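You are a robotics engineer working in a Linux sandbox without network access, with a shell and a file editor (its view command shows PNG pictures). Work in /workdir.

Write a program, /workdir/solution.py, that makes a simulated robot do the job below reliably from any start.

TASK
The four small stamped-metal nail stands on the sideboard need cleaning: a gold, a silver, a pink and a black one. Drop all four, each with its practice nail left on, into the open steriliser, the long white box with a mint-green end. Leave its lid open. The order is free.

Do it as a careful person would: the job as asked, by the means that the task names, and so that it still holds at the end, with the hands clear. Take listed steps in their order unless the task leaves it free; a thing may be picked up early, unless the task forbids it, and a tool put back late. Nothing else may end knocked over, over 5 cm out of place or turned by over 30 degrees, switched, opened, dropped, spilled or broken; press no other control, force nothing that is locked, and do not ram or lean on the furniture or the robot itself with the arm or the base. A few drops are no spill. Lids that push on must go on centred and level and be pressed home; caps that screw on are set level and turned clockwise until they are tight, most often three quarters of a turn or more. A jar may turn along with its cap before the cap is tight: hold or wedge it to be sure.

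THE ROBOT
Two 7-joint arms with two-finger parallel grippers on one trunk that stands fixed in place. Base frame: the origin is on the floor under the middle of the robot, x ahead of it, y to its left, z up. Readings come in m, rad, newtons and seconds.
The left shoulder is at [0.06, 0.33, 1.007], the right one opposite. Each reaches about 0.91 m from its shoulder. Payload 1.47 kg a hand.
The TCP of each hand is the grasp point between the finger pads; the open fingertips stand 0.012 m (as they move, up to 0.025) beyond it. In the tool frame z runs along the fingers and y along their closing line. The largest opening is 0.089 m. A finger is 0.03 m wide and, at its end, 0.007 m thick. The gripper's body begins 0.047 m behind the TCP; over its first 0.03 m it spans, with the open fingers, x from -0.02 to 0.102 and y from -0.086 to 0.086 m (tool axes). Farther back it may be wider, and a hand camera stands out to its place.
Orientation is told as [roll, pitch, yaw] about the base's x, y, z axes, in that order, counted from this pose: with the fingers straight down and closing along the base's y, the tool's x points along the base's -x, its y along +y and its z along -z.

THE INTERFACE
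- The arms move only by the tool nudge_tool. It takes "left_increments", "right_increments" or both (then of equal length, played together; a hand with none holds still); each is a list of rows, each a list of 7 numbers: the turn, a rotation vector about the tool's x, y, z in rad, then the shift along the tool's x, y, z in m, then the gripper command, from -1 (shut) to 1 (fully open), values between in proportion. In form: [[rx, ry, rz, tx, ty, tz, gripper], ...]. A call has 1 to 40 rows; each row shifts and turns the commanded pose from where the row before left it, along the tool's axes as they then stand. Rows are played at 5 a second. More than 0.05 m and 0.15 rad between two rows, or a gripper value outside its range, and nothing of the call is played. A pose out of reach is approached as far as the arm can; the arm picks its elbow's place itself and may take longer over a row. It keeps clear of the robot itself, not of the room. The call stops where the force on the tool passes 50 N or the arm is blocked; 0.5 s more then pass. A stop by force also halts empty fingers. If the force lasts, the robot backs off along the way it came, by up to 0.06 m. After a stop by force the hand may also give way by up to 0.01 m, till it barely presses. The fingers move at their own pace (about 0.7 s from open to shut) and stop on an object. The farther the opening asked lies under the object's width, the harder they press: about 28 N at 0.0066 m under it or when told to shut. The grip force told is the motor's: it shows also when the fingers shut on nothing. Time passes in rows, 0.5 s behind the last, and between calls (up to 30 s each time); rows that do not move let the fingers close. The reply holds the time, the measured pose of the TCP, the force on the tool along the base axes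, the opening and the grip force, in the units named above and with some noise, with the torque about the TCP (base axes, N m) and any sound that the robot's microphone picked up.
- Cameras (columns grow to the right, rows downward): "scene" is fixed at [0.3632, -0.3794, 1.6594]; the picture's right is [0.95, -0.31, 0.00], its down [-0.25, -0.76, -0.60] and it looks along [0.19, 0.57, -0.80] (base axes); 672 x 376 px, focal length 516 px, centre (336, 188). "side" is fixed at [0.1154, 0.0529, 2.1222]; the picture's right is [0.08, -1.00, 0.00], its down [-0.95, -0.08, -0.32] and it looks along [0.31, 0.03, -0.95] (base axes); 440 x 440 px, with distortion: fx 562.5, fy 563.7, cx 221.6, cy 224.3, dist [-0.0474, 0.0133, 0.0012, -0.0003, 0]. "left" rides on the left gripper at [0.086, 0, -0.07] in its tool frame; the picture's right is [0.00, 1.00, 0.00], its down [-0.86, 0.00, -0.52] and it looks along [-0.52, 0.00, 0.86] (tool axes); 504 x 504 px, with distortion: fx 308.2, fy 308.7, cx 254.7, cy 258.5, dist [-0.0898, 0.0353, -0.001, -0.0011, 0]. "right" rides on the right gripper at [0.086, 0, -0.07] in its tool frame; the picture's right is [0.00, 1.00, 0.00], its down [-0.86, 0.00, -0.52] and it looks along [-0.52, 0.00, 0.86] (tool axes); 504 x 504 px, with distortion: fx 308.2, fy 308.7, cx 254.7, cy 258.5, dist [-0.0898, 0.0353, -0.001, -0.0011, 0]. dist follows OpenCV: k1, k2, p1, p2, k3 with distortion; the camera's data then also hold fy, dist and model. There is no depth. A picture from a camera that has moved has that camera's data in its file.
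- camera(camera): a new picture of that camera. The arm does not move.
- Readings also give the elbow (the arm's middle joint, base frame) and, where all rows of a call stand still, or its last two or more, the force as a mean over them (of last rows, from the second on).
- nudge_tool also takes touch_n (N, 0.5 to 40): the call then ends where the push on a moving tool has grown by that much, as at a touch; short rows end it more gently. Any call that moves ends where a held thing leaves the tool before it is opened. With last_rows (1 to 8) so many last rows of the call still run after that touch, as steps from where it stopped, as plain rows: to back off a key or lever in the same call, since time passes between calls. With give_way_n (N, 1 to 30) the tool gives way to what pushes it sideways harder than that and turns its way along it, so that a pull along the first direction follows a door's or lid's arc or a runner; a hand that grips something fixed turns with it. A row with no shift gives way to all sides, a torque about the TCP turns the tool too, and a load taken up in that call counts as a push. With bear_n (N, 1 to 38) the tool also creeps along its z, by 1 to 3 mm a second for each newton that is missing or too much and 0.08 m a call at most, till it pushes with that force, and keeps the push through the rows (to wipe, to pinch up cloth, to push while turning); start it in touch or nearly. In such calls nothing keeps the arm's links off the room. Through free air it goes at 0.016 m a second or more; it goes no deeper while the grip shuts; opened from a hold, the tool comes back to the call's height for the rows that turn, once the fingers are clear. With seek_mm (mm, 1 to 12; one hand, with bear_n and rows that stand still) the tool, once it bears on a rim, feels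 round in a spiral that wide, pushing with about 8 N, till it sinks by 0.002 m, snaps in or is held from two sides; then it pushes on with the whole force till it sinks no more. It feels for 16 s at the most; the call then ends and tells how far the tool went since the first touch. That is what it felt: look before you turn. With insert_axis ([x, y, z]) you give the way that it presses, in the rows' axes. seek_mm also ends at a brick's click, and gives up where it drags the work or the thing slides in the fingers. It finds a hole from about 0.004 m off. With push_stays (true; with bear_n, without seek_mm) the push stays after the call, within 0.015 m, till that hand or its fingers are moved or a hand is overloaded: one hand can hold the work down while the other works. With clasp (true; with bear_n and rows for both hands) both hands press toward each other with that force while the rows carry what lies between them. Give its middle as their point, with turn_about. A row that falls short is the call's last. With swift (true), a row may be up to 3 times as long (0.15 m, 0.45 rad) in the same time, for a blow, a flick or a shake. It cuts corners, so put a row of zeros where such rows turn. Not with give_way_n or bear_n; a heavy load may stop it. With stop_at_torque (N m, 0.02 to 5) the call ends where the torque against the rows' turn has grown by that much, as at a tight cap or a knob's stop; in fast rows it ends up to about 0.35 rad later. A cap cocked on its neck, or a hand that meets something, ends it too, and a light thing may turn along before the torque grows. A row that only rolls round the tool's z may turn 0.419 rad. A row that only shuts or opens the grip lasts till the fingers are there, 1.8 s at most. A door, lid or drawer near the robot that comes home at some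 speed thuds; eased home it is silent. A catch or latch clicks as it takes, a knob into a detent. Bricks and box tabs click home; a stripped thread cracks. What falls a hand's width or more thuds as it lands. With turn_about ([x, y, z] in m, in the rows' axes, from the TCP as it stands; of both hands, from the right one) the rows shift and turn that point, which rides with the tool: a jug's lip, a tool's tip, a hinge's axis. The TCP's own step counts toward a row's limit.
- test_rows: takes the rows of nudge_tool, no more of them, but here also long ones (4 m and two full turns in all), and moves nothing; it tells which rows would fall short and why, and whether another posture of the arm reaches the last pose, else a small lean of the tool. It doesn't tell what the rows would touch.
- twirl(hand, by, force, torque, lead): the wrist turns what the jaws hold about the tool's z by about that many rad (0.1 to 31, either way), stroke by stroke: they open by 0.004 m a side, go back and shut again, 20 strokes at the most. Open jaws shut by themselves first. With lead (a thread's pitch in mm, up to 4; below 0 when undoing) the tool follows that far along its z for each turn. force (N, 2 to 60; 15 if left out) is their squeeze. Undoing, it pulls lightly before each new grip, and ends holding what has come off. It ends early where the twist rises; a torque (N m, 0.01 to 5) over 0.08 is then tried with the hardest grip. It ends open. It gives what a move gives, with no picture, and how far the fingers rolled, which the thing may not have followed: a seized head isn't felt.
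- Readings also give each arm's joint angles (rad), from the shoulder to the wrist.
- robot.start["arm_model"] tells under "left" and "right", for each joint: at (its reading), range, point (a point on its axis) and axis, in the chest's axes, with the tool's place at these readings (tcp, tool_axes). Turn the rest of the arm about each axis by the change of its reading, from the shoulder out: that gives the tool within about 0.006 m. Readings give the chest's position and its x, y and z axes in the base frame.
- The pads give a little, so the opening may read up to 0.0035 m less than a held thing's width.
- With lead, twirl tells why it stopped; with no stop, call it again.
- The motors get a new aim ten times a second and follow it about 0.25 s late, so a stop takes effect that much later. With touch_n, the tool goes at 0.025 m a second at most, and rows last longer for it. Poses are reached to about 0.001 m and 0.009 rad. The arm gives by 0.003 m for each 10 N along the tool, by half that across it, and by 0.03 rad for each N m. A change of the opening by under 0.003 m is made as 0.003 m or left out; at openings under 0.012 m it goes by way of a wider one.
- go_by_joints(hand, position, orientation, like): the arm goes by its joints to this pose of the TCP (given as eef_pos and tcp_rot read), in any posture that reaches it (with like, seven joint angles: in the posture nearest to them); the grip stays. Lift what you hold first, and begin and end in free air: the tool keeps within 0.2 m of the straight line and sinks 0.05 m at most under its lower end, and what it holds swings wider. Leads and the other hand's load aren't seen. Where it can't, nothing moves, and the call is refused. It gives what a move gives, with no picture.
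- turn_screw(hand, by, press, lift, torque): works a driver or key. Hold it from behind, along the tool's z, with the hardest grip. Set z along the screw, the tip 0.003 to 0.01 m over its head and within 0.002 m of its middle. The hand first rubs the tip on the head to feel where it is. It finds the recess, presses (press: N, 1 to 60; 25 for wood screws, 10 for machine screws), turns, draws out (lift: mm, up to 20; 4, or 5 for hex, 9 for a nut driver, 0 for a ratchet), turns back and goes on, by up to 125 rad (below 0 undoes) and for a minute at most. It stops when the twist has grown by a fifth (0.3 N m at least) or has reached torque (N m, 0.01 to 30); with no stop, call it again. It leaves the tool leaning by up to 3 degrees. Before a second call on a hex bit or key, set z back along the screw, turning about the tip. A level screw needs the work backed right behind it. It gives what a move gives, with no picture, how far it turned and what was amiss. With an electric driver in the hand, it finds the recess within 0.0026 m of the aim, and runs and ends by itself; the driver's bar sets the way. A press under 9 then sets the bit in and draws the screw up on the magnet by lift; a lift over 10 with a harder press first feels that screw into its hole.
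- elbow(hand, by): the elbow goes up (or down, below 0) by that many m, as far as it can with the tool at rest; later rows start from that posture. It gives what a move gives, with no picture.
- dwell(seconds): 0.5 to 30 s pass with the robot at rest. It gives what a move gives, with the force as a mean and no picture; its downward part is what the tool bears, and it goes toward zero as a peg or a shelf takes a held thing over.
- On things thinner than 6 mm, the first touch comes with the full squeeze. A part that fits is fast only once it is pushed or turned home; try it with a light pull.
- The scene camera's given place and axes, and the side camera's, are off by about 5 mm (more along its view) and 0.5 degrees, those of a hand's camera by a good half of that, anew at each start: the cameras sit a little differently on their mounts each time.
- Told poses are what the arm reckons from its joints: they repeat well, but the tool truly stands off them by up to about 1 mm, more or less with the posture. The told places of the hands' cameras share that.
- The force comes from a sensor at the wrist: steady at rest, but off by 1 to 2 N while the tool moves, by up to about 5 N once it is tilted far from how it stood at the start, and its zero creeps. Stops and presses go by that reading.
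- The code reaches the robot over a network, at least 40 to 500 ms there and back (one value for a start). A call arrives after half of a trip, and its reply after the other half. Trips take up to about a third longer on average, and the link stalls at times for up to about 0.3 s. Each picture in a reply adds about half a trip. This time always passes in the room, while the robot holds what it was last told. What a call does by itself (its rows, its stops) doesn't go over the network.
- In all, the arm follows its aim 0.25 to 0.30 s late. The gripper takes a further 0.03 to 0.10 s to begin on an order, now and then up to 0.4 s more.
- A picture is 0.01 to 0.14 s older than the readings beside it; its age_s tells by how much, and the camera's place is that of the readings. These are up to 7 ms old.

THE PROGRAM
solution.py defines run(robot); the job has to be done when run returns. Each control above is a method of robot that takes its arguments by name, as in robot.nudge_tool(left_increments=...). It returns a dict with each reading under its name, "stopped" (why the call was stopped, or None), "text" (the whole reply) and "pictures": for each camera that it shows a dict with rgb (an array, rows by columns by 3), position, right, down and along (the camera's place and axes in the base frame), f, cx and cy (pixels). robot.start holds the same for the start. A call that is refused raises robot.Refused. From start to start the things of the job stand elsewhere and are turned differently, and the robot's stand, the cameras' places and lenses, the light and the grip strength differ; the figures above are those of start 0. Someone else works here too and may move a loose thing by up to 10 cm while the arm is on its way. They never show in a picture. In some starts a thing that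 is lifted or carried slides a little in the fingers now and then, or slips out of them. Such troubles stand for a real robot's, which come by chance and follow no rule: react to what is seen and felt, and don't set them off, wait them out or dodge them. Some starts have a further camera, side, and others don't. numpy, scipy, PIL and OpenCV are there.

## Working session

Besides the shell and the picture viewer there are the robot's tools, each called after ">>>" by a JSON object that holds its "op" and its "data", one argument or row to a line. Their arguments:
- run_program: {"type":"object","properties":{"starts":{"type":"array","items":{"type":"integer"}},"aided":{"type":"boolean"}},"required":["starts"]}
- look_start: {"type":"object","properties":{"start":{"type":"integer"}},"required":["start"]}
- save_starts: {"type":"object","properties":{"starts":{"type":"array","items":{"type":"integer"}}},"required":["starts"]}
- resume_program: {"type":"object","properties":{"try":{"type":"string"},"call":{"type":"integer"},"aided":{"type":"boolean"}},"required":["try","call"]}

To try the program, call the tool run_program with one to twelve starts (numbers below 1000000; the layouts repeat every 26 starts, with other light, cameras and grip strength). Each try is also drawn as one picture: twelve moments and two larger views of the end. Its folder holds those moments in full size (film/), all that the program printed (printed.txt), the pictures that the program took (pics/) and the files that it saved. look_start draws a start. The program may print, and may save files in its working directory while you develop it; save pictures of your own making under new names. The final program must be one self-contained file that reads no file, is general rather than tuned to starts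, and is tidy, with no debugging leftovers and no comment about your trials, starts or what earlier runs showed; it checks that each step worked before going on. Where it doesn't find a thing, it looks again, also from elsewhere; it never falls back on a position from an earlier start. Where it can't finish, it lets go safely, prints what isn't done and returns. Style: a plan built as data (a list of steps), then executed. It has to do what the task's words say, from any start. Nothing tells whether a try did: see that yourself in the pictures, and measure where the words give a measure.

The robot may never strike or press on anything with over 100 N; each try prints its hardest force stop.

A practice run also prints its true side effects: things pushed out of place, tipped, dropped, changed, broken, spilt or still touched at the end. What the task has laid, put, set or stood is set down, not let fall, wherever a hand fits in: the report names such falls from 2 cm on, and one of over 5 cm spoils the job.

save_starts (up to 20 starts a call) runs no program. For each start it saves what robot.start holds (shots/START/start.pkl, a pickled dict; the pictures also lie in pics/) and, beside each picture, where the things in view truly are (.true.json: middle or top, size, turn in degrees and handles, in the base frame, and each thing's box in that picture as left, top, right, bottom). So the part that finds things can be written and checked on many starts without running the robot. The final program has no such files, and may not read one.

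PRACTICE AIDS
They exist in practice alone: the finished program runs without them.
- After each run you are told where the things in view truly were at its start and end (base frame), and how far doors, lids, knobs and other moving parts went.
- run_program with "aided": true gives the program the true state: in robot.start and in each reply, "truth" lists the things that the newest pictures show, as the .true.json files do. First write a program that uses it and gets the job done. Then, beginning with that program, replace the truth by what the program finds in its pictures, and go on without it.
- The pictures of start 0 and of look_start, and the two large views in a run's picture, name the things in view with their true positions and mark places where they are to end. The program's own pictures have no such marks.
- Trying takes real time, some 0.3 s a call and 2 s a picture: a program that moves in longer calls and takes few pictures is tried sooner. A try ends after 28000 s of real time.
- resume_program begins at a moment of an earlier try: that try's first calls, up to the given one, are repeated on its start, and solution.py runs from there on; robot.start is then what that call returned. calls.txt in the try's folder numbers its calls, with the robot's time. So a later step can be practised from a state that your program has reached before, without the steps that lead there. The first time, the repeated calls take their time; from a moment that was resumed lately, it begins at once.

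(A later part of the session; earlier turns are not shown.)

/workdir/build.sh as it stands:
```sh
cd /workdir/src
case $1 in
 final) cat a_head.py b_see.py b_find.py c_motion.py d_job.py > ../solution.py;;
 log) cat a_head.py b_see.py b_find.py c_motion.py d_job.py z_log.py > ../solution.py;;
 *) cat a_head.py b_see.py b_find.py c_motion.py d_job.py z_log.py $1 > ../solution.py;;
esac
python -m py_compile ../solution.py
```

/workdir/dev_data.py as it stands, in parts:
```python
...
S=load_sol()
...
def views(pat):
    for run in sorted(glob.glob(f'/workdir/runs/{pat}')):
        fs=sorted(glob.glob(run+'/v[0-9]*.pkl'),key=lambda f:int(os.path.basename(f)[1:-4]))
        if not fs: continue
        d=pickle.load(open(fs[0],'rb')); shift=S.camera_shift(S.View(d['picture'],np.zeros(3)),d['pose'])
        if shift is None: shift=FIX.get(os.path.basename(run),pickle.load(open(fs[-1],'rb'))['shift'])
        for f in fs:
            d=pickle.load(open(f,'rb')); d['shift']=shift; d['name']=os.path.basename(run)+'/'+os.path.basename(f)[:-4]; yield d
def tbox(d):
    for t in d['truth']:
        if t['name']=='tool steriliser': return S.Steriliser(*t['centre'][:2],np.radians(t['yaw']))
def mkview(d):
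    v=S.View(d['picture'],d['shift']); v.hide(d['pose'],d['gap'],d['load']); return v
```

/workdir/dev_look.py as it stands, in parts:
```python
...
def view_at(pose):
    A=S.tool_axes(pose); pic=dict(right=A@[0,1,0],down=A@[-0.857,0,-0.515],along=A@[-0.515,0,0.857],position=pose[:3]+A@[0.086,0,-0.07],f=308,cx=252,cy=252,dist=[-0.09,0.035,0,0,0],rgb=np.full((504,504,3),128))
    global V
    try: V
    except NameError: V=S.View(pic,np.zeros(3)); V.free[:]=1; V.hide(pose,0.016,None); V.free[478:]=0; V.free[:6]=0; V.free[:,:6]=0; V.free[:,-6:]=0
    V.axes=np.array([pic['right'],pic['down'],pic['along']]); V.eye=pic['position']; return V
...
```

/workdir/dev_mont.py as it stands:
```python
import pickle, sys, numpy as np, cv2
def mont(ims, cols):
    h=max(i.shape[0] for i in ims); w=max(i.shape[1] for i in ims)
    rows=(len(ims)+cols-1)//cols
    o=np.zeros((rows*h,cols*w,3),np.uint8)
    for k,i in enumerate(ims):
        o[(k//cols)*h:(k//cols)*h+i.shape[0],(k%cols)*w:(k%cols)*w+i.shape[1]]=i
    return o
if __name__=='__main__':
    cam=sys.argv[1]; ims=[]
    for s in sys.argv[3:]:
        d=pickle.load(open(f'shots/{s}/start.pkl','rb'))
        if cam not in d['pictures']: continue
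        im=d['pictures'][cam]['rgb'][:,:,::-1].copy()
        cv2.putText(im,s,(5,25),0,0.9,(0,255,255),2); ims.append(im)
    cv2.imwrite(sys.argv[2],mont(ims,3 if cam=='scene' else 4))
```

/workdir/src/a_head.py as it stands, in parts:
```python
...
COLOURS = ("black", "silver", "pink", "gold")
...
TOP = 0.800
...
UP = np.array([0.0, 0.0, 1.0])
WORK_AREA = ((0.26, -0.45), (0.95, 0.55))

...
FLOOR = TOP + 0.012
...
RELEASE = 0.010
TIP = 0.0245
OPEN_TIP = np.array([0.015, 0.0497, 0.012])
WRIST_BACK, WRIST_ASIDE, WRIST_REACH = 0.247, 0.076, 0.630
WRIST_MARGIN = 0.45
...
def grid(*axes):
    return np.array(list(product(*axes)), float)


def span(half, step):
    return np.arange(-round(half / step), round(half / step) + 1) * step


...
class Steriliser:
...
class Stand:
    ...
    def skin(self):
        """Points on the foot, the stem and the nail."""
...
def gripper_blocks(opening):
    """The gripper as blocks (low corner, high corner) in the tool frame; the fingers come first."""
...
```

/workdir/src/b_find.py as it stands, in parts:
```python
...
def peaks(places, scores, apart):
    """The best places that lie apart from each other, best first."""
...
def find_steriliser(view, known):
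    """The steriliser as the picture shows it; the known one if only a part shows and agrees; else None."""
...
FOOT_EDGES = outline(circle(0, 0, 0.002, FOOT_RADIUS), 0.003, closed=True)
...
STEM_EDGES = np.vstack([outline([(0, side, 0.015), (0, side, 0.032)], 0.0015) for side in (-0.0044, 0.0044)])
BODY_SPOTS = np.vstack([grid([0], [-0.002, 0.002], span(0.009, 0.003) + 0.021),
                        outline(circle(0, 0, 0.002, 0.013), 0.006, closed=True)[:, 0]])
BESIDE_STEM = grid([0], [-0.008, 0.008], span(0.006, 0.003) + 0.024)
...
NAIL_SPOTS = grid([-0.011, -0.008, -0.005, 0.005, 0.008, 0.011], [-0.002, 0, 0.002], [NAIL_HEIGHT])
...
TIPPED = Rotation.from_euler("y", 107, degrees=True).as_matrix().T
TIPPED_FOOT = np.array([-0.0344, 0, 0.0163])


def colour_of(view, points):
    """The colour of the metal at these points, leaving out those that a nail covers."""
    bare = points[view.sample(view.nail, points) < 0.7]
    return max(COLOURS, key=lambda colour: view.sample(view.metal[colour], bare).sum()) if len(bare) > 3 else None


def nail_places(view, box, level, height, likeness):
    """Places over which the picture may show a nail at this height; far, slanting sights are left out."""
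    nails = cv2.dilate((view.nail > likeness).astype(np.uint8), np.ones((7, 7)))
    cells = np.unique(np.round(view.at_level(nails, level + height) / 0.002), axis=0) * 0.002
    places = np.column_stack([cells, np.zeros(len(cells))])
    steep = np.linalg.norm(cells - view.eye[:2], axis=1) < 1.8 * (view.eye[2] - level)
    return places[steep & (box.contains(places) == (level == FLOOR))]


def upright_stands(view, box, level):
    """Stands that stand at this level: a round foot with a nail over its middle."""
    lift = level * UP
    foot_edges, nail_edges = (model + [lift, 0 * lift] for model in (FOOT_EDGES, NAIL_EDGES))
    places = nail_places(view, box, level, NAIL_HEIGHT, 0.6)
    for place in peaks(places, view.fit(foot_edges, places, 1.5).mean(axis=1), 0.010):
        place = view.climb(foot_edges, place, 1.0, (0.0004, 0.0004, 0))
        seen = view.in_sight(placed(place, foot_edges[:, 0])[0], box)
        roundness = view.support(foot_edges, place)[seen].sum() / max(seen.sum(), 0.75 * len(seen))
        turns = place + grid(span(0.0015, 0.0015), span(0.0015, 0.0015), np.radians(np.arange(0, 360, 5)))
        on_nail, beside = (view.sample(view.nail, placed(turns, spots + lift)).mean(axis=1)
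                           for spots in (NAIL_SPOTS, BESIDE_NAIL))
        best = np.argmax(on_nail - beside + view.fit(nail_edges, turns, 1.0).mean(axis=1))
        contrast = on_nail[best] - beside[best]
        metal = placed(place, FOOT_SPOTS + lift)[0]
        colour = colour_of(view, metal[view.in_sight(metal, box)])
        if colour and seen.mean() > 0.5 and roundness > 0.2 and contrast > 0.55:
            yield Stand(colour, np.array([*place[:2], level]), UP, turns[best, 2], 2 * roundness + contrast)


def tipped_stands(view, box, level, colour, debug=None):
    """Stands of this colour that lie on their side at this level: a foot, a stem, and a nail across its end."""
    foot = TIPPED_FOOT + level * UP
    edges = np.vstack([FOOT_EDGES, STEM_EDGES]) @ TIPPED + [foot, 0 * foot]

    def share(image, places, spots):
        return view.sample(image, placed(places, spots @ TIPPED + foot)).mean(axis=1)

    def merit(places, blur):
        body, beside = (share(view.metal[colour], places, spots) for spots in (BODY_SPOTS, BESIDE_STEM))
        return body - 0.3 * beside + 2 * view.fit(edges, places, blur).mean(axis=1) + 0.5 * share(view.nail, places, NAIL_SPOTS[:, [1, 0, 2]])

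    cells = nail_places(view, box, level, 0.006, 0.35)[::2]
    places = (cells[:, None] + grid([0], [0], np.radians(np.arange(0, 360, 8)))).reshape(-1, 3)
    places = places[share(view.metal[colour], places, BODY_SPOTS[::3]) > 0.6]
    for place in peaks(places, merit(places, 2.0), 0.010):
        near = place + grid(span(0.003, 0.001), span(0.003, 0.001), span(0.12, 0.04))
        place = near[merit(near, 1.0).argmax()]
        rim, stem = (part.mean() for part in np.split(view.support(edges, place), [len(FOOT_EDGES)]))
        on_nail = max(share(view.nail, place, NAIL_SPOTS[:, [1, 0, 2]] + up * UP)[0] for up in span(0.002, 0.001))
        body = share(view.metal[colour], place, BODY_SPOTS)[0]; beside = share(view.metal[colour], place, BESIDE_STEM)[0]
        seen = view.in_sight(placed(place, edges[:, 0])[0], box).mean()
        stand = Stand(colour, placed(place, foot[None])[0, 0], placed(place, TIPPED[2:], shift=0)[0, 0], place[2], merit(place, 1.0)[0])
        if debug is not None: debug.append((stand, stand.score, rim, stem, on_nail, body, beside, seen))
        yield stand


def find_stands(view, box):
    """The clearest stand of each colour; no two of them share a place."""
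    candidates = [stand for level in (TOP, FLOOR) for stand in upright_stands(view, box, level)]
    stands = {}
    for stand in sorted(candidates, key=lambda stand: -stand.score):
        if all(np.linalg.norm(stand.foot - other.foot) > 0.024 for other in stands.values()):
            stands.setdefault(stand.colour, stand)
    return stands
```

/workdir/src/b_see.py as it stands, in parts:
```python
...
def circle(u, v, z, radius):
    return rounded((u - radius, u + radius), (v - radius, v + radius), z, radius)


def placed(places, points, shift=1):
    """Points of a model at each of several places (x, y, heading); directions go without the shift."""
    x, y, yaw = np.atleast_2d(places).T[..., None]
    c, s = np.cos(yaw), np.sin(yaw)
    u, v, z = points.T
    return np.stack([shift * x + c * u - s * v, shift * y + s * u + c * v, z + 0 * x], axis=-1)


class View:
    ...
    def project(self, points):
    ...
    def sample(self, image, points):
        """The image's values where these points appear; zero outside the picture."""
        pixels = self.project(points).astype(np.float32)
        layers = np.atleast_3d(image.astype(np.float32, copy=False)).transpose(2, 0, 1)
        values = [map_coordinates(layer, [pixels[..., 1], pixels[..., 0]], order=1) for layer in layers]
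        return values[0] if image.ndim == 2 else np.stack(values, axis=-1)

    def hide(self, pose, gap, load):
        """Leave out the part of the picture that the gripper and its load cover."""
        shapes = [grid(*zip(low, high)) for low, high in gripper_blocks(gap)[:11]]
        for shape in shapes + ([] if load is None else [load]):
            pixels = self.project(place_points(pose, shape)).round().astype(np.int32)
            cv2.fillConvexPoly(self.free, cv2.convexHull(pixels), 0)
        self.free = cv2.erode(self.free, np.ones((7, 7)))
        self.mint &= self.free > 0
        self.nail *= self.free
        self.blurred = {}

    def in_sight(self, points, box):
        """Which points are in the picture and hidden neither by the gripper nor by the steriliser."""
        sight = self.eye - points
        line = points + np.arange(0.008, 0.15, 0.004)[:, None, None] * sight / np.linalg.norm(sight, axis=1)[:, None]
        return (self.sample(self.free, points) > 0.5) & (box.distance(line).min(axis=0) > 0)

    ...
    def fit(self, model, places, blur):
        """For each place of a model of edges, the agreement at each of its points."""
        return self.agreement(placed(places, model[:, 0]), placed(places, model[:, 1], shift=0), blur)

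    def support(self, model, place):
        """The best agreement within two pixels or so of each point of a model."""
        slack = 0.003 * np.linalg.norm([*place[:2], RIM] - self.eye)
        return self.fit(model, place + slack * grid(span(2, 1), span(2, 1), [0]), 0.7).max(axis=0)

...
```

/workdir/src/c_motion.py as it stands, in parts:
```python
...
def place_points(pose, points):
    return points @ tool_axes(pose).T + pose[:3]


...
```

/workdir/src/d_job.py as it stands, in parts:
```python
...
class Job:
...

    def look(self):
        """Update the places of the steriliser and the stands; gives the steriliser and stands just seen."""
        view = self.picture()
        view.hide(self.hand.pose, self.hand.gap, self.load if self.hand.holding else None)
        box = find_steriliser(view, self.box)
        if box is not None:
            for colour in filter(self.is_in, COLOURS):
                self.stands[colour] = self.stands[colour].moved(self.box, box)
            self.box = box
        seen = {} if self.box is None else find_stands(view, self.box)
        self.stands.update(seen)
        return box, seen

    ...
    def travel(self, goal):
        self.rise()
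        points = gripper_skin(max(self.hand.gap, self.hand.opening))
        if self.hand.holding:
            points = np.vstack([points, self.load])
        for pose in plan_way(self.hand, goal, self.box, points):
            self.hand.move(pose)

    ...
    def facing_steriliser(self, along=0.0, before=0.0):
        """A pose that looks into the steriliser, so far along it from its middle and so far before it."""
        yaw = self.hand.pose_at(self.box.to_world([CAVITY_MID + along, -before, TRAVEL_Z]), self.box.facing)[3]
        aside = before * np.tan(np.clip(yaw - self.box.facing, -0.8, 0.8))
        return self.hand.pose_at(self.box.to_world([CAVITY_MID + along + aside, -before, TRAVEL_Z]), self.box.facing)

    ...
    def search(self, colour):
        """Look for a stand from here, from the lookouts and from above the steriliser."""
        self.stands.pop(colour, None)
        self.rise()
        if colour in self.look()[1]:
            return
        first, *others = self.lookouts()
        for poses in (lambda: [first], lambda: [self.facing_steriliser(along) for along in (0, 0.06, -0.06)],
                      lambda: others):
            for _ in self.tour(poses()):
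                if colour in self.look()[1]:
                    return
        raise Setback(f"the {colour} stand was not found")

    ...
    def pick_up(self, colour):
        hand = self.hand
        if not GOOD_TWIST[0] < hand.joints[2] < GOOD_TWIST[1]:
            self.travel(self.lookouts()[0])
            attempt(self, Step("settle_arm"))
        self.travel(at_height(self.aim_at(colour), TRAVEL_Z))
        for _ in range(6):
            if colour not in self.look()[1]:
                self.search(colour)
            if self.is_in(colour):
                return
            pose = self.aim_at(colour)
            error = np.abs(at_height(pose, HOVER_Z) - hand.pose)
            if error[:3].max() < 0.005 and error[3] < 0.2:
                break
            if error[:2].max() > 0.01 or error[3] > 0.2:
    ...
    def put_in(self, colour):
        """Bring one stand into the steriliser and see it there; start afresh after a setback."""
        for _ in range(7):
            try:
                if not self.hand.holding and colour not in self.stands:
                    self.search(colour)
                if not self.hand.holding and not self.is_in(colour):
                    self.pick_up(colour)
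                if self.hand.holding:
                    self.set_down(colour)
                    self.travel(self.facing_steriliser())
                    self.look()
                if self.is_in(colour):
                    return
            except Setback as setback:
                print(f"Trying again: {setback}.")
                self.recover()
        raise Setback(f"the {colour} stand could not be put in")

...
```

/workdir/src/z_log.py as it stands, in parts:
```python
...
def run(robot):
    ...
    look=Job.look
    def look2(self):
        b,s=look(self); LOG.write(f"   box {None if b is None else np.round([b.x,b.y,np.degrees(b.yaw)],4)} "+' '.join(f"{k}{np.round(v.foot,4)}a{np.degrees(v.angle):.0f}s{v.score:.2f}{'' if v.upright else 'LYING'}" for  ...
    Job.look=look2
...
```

View /workdir/view/a.png

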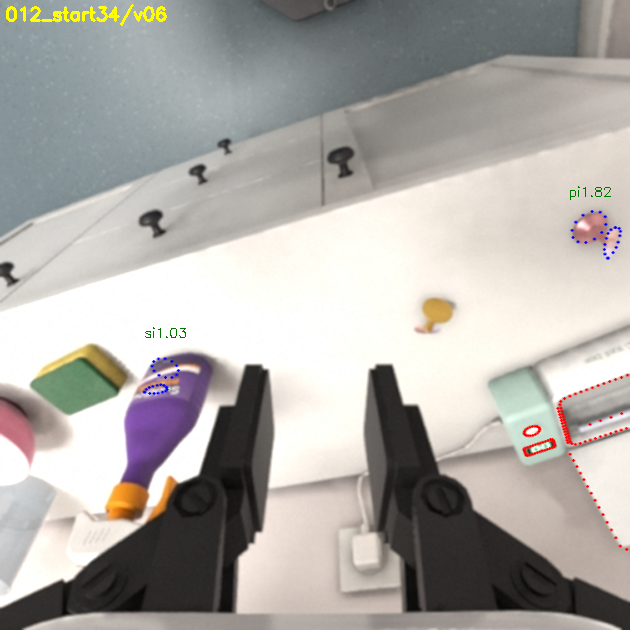

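```bash
cd /workdir && export OMP_NUM_THREADS=1 && python - <<'E'
p='src/a_head.py'; s=open(p).read()
s=s.replace("WORK_AREA = ((0.26, -0.45), (0.95, 0.55))","WORK_AREA = ((0.26, -0.27), (0.95, 0.55))")
open(p,'w').write(s)
p='src/b_find.py'; s=open(p).read()
a=s.index('def colour_of'); b=s.index('def nail_places')
s=s[:a]+'''def colour_of(view, points):
    """The colour of the metal at these points, leaving out those that a nail covers."""
    bare = points[view.sample(view.nail, points) < 0.7]
    votes = [view.sample(view.metal[colour], bare).sum() for colour in COLOURS]
    return COLOURS[np.argmax(votes)] if len(bare) > 3 and max(votes) > 0.45 * len(bare) else None


'''+s[b:]
s=s.replace('''        if colour and seen.mean() > 0.5 and roundness > 0.2 and contrast > 0.55:
            yield Stand(colour, np.array([*place[:2], level]), UP, turns[best, 2], 2 * roundness + contrast)
''','''        score = 2 * roundness + contrast
        if colour and seen.mean() > 0.5 and roundness > 0.2 and contrast > 0.55 and score > 1.15:
            yield Stand(colour, np.array([*place[:2], level]), UP, turns[best, 2], score)
''')
s=s.replace('''TIPPED_FOOT = np.array([-0.0344, 0, 0.0163])
''','''TIPPED_FOOT = np.array([-0.0344, 0, 0.0163])
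NAIL_ACROSS = NAIL_SPOTS[:, [1, 0, 2]]
''')
a=s.index('def tipped_stands'); b=s.index('def find_stands')
s=s[:a]+'''def tipped_stands(view, box, level, colour):
    """Stands of this colour that lie on their side at this level: a foot, a stem, and a nail across its end."""
    foot = TIPPED_FOOT + level * UP
    edges = np.vstack([FOOT_EDGES, STEM_EDGES]) @ TIPPED + [foot, 0 * foot]
    metal = view.metal[colour]

    def share(image, spots, places):
        return view.sample(image, placed(places, spots @ TIPPED + foot)).mean(axis=1)

    def merit(places, blur):
        return (2 * view.fit(edges, places, blur).mean(axis=1) + 0.5 * share(view.nail, NAIL_ACROSS, places)
                + share(metal, BODY_SPOTS, places) - 0.3 * share(metal, BESIDE_STEM, places))

    cells = nail_places(view, box, level, 0.006, 0.35)[::2]
    places = (cells[:, None] + grid([0], [0], np.radians(np.arange(0, 360, 8)))).reshape(-1, 3)
    places = places[share(metal, BODY_SPOTS[::3], places) > 0.6]
    for place in peaks(places, merit(places, 2.0), 0.010):
        near = place + grid(span(0.003, 0.001), span(0.003, 0.001), span(0.12, 0.04))
        place = near[merit(near, 1.0).argmax()]
        shape = min(part.mean() for part in np.split(view.support(edges, place), [len(FOOT_EDGES)]))
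        on_nail = max(share(view.nail, NAIL_ACROSS + up * UP, place)[0] for up in span(0.002, 0.001))
        seen = view.in_sight(placed(place, edges[:, 0])[0], box).mean()
        if seen > 0.75 and shape > 0.21 and on_nail > 0.17 and share(metal, BODY_SPOTS, place)[0] > 0.82:
            axis = placed(place, TIPPED[2:], shift=0)[0, 0]
            yield Stand(colour, placed(place, foot[None])[0, 0], axis, place[2], merit(place, 1.0)[0])


def find_stands(view, box, sought=None):
    """The clearest stand of each colour, no two in one place. The sought one is also looked for on its side."""
    stands = {}

    def admit(candidates):
        for stand in sorted(candidates, key=lambda stand: -stand.score):
            if all(np.linalg.norm(stand.foot - other.foot) > 0.024 for other in stands.values()):
                stands.setdefault(stand.colour, stand)

    admit(stand for level in (TOP, FLOOR) for stand in upright_stands(view, box, level))
    if sought is not None and sought not in stands:
        admit(stand for level in (TOP, FLOOR) for stand in tipped_stands(view, box, level, sought))
    return stands


'''
open(p,'w').write(s)
p='src/d_job.py'; s=open(p).read()
s=s.replace("def look(self):","def look(self, sought=None):").replace("find_stands(view, self.box)","find_stands(view, self.box, sought)")
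s=s.replace("colour in self.look()[1]","colour in self.look(colour)[1]").replace("colour not in self.look()[1]","colour not in self.look(colour)[1]")
s=s.replace('''                    self.travel(self.facing_steriliser())
                    self.look()
''','''                    self.travel(self.facing_steriliser())
                    self.look(colour)
''')
open(p,'w').write(s)
p='src/z_log.py'; s=open(p).read()
s=s.replace("def look2(self):","def look2(self,*a):").replace("b,s=look(self);","b,s=look(self,*a);")
open(p,'w').write(s)
E
cat > dev_ly.py <<'E'
import sys,time,collections
from dev_data import *
from multiprocessing import Pool
cv2.setNumThreads(1)
def one(d):
    b=tbox(d) or (S.Steriliser(*d['box']) if d['box'] else None); out=[]
    if b is None: return out
    if not d['truth']: 
        v=mkview(d); b=S.find_steriliser(v,b) or b
    v=mkview(d); up=S.find_stands(v,b)
    L={t['name'].split()[0]:t for t in d['truth'] if t['name'].endswith('stand') and t['tilt']>20 and t['centre'][2]<0.84}
    for c in S.COLOURS:
        if c in up and c not in L: continue
        st=S.find_stands(v,b,c).get(c); t=L.get(c)
        vis=t is not None and v.in_sight(np.array(t['centre'])+S.grid(*[[-0.008,0.008]]*3),b).mean()>0.8
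        if st is None: out.append(('M' if vis else 'none',d['name'],c)); continue
        e=np.linalg.norm(st.foot+0.018*st.axis-t['centre'])*1000 if t else 999
        out.append(('T' if e<8 and not st.upright else 'F',d['name'],c,st.upright,round(st.score,2),round(e,1),st.foot.round(3)))
    return out
R=[x for r in Pool(2).map(one,[d for pat in sys.argv[1:] for d in views(pat)]) for x in r]
print(collections.Counter(r[0] for r in R))
for r in [r for r in R if r[0] in 'MF'][:25]: print(*r)
E
python dev_st.py '00[67]*' | head -9; time python dev_ly.py '011*' '012*' '010*' '014*' '007_start1*'
```

```text
time 0.1631416030552076
Counter({'ok': 375, 'BAD': 6, 'missed': 1})
upright 375 score pct [1.31 1.44 1.56 1.82] err sd [1.2 1.6]
007_start11/v03 black BAD [ 3.2 -7.2] 1.2 True -5
007_start19/v03 black BAD [ -0.8 -11.2] 1.69 True -5
007_start19/v04 silver BAD [-0.8 -7.6] 1.7 True 0
007_start19/v21 gold missed 1.0 0 0.812
007_start4/v03 black BAD [-0.8 -7.2] 1.91 True 0
007_start5/v03 black BAD [ 0.4 -7.2] 1.86 True -5
Counter({'none': 440, 'T': 41, 'F': 15})
F 012_start34/v04 silver False 1.22 168.4 [0.532 0.335 0.816]
F 014_start44/v07 silver False 1.24 999 [ 0.701 -0.029  0.828]
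F 014_start44/v11 silver False 1.28 999 [ 0.707 -0.025  0.828]
F 014_start44/v12 silver False 1.35 999 [ 0.666 -0.032  0.828]
F 014_start58/v03 pink False 1.27 999 [0.378 0.005 0.816]
F 007_start11/v07 silver False 1.28 999 [0.662 0.097 0.828]
F 007_start11/v10 silver False 1.25 999 [0.639 0.084 0.816]
F 007_start11/v15 silver False 1.23 999 [0.638 0.084 0.816]
F 007_start11/v16 silver False 1.32 999 [0.589 0.083 0.828]
F 007_start11/v20 silver False 1.25 999 [0.639 0.084 0.816]
F 007_start15/v16 silver False 1.27 999 [0.494 0.147 0.828]
F 007_start15/v20 silver False 1.21 999 [0.56  0.077 0.816]
F 007_start18/v07 silver False 1.18 999 [0.41  0.072 0.816]
F 007_start18/v16 silver False 1.31 999 [0.705 0.054 0.816]
F 007_start18/v20 silver False 1.14 999 [ 0.549 -0.026  0.828]
real	1m24.898s
user	2m42.820s
sys	0m3.225s
```

```bash
cd /workdir && export OMP_NUM_THREADS=1 && cat > /tmp/f.py <<'E'
import sys; sys.path.insert(0,'/workdir')
from dev_data import *
from dev_mont import mont
N="012_start34/v04 014_start44/v07 014_start44/v11 014_start44/v12 014_start58/v03 007_start11/v07 007_start11/v10 007_start11/v16 007_start15/v16 007_start15/v20 007_start18/v07 007_start18/v16".split()
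ims=[]
for name in N:
    for d in views(name.split('/')[0]):
        if d['name']==name: break
    b=tbox(d) or S.Steriliser(*d['box']); v=mkview(d)
    if not d['truth']: b=S.find_steriliser(v,b) or b
    c='pink' if '58' in name else 'silver'; st=S.find_stands(v,b,c)[c]; ctr=st.foot+0.018*st.axis
    p=v.project(ctr); r=0.05*308/np.linalg.norm(v.eye-ctr); k=125/r
    im=cv2.warpAffine(d['picture']['rgb'][:,:,::-1].copy(),np.array([[k,0,125-p[0]*k],[0,k,125-p[1]*k]]),(250,250),flags=cv2.INTER_CUBIC)
    for q in v.project(st.skin()): cv2.circle(im,tuple(((q-p)*k+125).astype(int)),1,(255,0,0),-1)
    cv2.putText(im,name,(3,12),0,0.4,(0,0,255)); ims.append(im)
cv2.imwrite('view/a.png',mont(ims,6))
E
python /tmp/f.py; grep -A1 "look [3-6]$" runs/014_start58/log.txt | cut -c1-200
```

```text
look 3
   box None gold[ 0.3892 -0.0816  0.8   ]a270s1.94 silver[0.3908 0.1076 0.8   ]a270s1.83
--
look 4
   box None gold[ 0.3896 -0.0812  0.8   ]a270s1.96
--
look 5
   box [ 5.621000e-01  3.800000e-02 -1.137708e+02] silver[0.3888 0.1108 0.8   ]a270s1.75 pink[0.378  0.0204 0.8   ]a355s1.67
--
look 6
   box [ 5.651000e-01  4.050000e-02 -1.143438e+02] 
```

View /workdir/view/a.png

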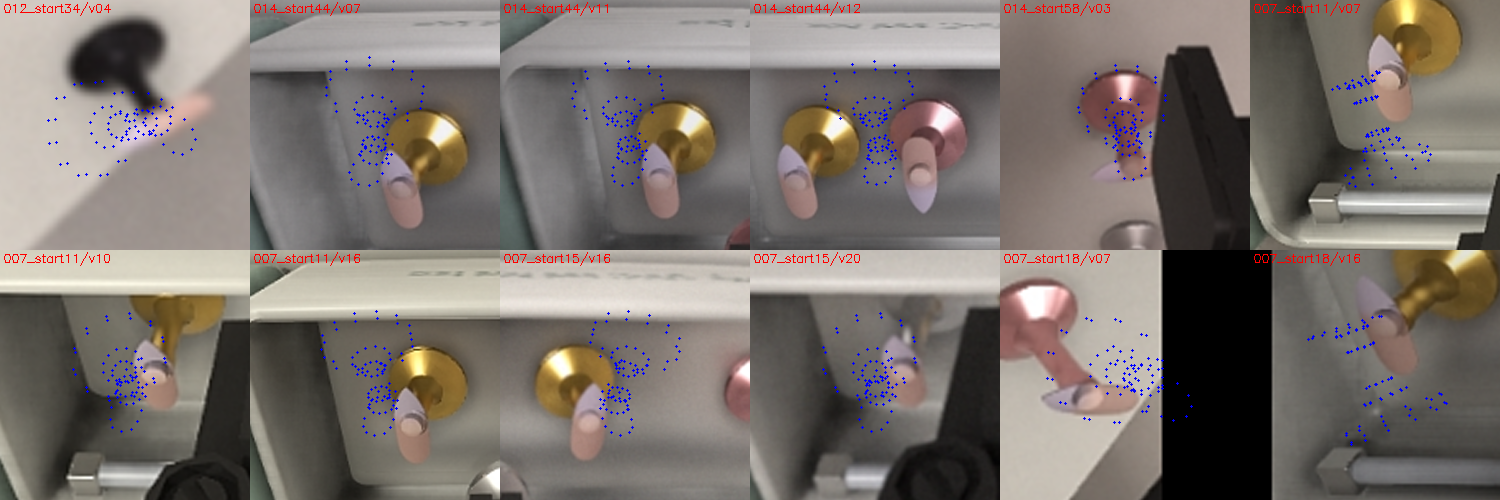

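```bash
cd /workdir && export OMP_NUM_THREADS=1 && python - <<'E'
p='src/b_see.py'; s=open(p).read()
a=s.index('    def hide('); b=s.index('    def in_sight')
s=s[:a]+'''    def hide(self, shapes):
        """Leave out the part of the picture that these shapes cover; each is a cloud of points."""
        free = np.ones_like(self.free)
        for shape in shapes:
            cv2.fillConvexPoly(free, cv2.convexHull(self.project(shape).round().astype(np.int32)), 0)
        self.free *= cv2.erode(free, np.ones((7, 7)))
        self.mint &= self.free > 0
        self.nail *= self.free
        self.blurred = {}

'''+s[b:]
open(p,'w').write(s)
p='src/b_find.py'; s=open(p).read()
s=s.replace('''    if sought is not None and sought not in stands:
''','''    if sought is not None and sought not in stands:
        view.hide(stand.skin() for stand in stands.values())
''')
s=s.replace('''        shape = min(part.mean() for part in np.split(view.support(edges, place), [len(FOOT_EDGES)]))
''','''        support = view.support(edges, place)
        shape = min(part.mean() for part in [support[:len(FOOT_EDGES)], *np.split(support[len(FOOT_EDGES):], 2)])
''').replace("merit(place, 1.0)[0])","merit(place, 1.0)[0]); DBG.append((shape,on_nail))")
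s=s.replace("def tipped_stands","DBG=[]\ndef tipped_stands")
open(p,'w').write(s)
p='src/d_job.py'; s=open(p).read()
s=s.replace("view.hide(self.hand.pose, self.hand.gap, self.load if self.hand.holding else None)","view.hide(place_points(self.hand.pose, shape) for shape in self.hand.shapes(self.load))")
s=s.replace("        view.hide(place_points(self.hand.pose, shape) for shape in self.hand.shapes(self.load))\n",'''        shapes = [grid(*zip(*block)) for block in gripper_blocks(self.hand.gap)[:BLOCKS_IN_VIEW]]
        view.hide(place_points(self.hand.pose, shape) for shape in shapes + [self.load] * self.hand.holding)
''')
open(p,'w').write(s)
p='src/a_head.py'; s=open(p).read()
s=s.replace("TIP = 0.0245\n","TIP = 0.0245\nBLOCKS_IN_VIEW = 11\n",1)
open(p,'w').write(s)
p='dev_data.py'; s=open(p).read()
s=s.replace("v.hide(d['pose'],d['gap'],d['load']); return v","v.hide(S.place_points(d['pose'],x) for x in [S.grid(*zip(*b)) for b in S.gripper_blocks(d['gap'])[:11]]+([] if d['load'] is None else [d['load']])); return v")
open(p,'w').write(s)
p='dev_look.py'; s=open(p).read()
s=s.replace("V.hide(pose,0.016,None)","V.hide(S.place_points(pose,S.grid(*zip(*b))) for b in S.gripper_blocks(0.016)[:11])")
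open(p,'w').write(s)
p='dev_ly.py'; s=open(p).read()
s=s.replace("st=S.find_stands(v,b,c).get(c);","S.DBG.clear(); st=S.find_stands(mkview(d),b,c).get(c);").replace("st.foot.round(3)))","st.foot.round(3),np.round(S.DBG[:1],2)))")
s+="for r in sorted([r for r in R if r[0]=='T'],key=lambda r:r[-1][0,0])[:7]: print(*r)\n"
open(p,'w').write(s)
E
python dev_ly.py '011*' '012*' '010*' '014*' '007*' '013_start3*'
```

```text
Counter({'none': 789, 'T': 39, 'F': 2, 'M': 1})
M 011_start10/v07 pink
F 014_start58/v03 pink False 1.27 999 [0.378 0.005 0.816] [[0.25 0.25]]
F 007_start5/v15 silver False 1.13 999 [0.718 0.037 0.828] [[0.23 0.44]]
T 012_start36/v06 black False 1.07 7.4 [0.696 0.205 0.828] [[0.21 0.43]]
T 011_start10/v12 pink False 1.44 4.6 [0.443 0.134 0.816] [[0.22 0.57]]
T 012_start34/v09 silver False 1.5 2.4 [0.671 0.242 0.828] [[0.22 0.85]]
T 011_start10/v04 pink False 1.21 1.5 [0.447 0.135 0.816] [[0.23 0.2 ]]
T 011_start10/v15 pink False 1.42 3.6 [0.451 0.132 0.816] [[0.23 0.56]]
T 011_start10/v13 pink False 1.55 3.0 [0.45  0.132 0.816] [[0.24 0.52]]
T 011_start10/v16 pink False 1.53 3.6 [0.453 0.135 0.816] [[0.24 0.46]]
```

```bash
cd /workdir && export OMP_NUM_THREADS=1 && python - <<'E'
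p='src/b_find.py'; s=open(p).read()
s=s.replace('''        if seen > 0.75 and shape > 0.21 and on_nail > 0.17 and share(metal, BODY_SPOTS, place)[0] > 0.82:
''','''        score = merit(place, 1.0)[0]
        if seen > 0.75 and shape > 0.17 and on_nail > 0.17 and score > 1.28:
''').replace("place[2], merit(place, 1.0)[0])","place[2], score)")
open(p,'w').write(s)
E
python dev_ly.py '011*' '012*' '010*' '014*' '007*' '013_start3*' | head -20
```

```text
Counter({'none': 791, 'T': 36, 'M': 4})
M 011_start10/v04 pink
M 011_start10/v05 pink
M 012_start36/v03 black
M 012_start36/v06 black
T 011_start10/v07 pink False 1.38 1.0 [0.447 0.133 0.816] [[0.21 0.37]]
T 011_start10/v12 pink False 1.44 4.6 [0.443 0.134 0.816] [[0.22 0.57]]
T 012_start34/v09 silver False 1.5 2.4 [0.671 0.242 0.828] [[0.22 0.85]]
T 011_start10/v15 pink False 1.42 3.6 [0.451 0.132 0.816] [[0.23 0.56]]
T 011_start10/v13 pink False 1.55 3.0 [0.45  0.132 0.816] [[0.24 0.52]]
T 011_start10/v16 pink False 1.53 3.6 [0.453 0.135 0.816] [[0.24 0.46]]
T 012_start10/v03 black False 1.51 7.4 [0.693 0.224 0.828] [[0.24 0.4 ]]
```

```bash
cd /workdir && python - <<'E'
p='src/b_find.py'; s=open(p).read()
s=s.replace("; DBG.append((shape,on_nail))","").replace("DBG=[]\n","")
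open(p,'w').write(s)
p='dev_ly.py'; s=open(p).read()
s=s.replace("S.DBG.clear(); ","").replace(",np.round(S.DBG[:1],2)))","))"); s=s[:s.index("for r in sorted")]
open(p,'w').write(s)
E
sh build.sh log; tail -2 runs/012_start34/calls.txt | cut -c1-150; tail -2 runs/011_start10/calls.txt | cut -c1-150
```

```text
80 186.9 s nudge_tool
81 189.4 s nudge_tool
77 160.2 s nudge_tool
78 162.6 s nudge_tool
```

>>> {"op": "resume_program", "data": {
  "try": "012_start34",
  "call": 81,
  "aided": true
}}

```text
start 34: the program ran to its end; ended at 379 s after 88 calls; force stops 0; side effects: none; picture: runs/015_start34/film.png
truly, at the start (base frame, m): gold nail stand middle [0.49, 0.02, 0.818], turned -90.0 degrees; tool steriliser middle [0.698, 0.192, 0.834], turned -76.0 degrees; silver nail stand middle [0.49, 0.21, 0.818], turned -90.0 degrees; black nail stand middle [0.49, 0.3, 0.818], turned -90.0 degrees; pink nail stand middle [0.48, 0.12, 0.818], turned 0.0 degrees; practice nail middle [0.49, 0.02, 0.836], turned -90.0 degrees; practice nail middle [0.48, 0.12, 0.836], turned 0.0 degrees; practice nail middle [0.49, 0.21, 0.836], turned -90.0 degrees; steriliser start button middle [0.703, 0.08, 0.868], slid to -0.0 (shut 0.0, open 0.002); sand polish bottle middle [0.708, -0.116, 1.334], turned -77.0 degrees; practice nail middle [0.49, 0.3, 0.836], turned -90.0 degrees; disinfectant spray middle [0.55, -0.3, 0.912], turned -90.0 degrees; steriliser lid middle [0.762, 0.237, 0.915], turned to 105.0 degrees (shut 0.0, open 105.0); tool steriliser plug middle [0.838, -0.15, 0.92], turned -90.0 degrees
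truly, at the end (base frame, m): gold nail stand middle [0.712, 0.249, 0.83], turned -83.0 degrees; tool steriliser middle [0.698, 0.192, 0.834], turned -76.0 degrees; silver nail stand middle [0.668, 0.261, 0.823], turned -180.0 degrees; black nail stand middle [0.689, 0.196, 0.83], turned -167.0 degrees; pink nail stand middle [0.701, 0.156, 0.83], turned -109.0 degrees; disinfectant spray trigger middle [0.55, -0.269, 0.98], turned to -0.0 degrees (shut 0.0, open 20.0); sand polish bottle middle [0.708, -0.116, 1.334], turned -77.0 degrees; disinfectant spray middle [0.55, -0.3, 0.912], turned -90.0 degrees; steriliser start button middle [0.703, 0.08, 0.868], slid to -0.0 (shut 0.0, open 0.002); sponge middle [0.52, -0.43, 0.816]
truly, parts that move: steriliser start button slides from 0 (shut) to 2 (open) mm: -0 at the start, -0 to -0 on the way, -0 at the end; steriliser lid turns from 0 (shut) to 105 (open) degrees: 105 at the start, 105 to 105 on the way, 105 at the end; top sideboard drawer slides from 0 (shut) to 308 (open) mm: 0 at the start, 0 to 0 on the way, 0 at the end; left sideboard door turns from 0 (shut) to 108 (open) degrees: 0 at the start, 0 to 0 on the way, 0 at the end; disinfectant spray trigger turns from 0 (shut) to 20 (open) degrees: -0 at the start, -0 to -0 on the way, -0 at the end
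All four stands are in the steriliser, with their nails on.
max elbow y 0.3351 cpu 16.7
```

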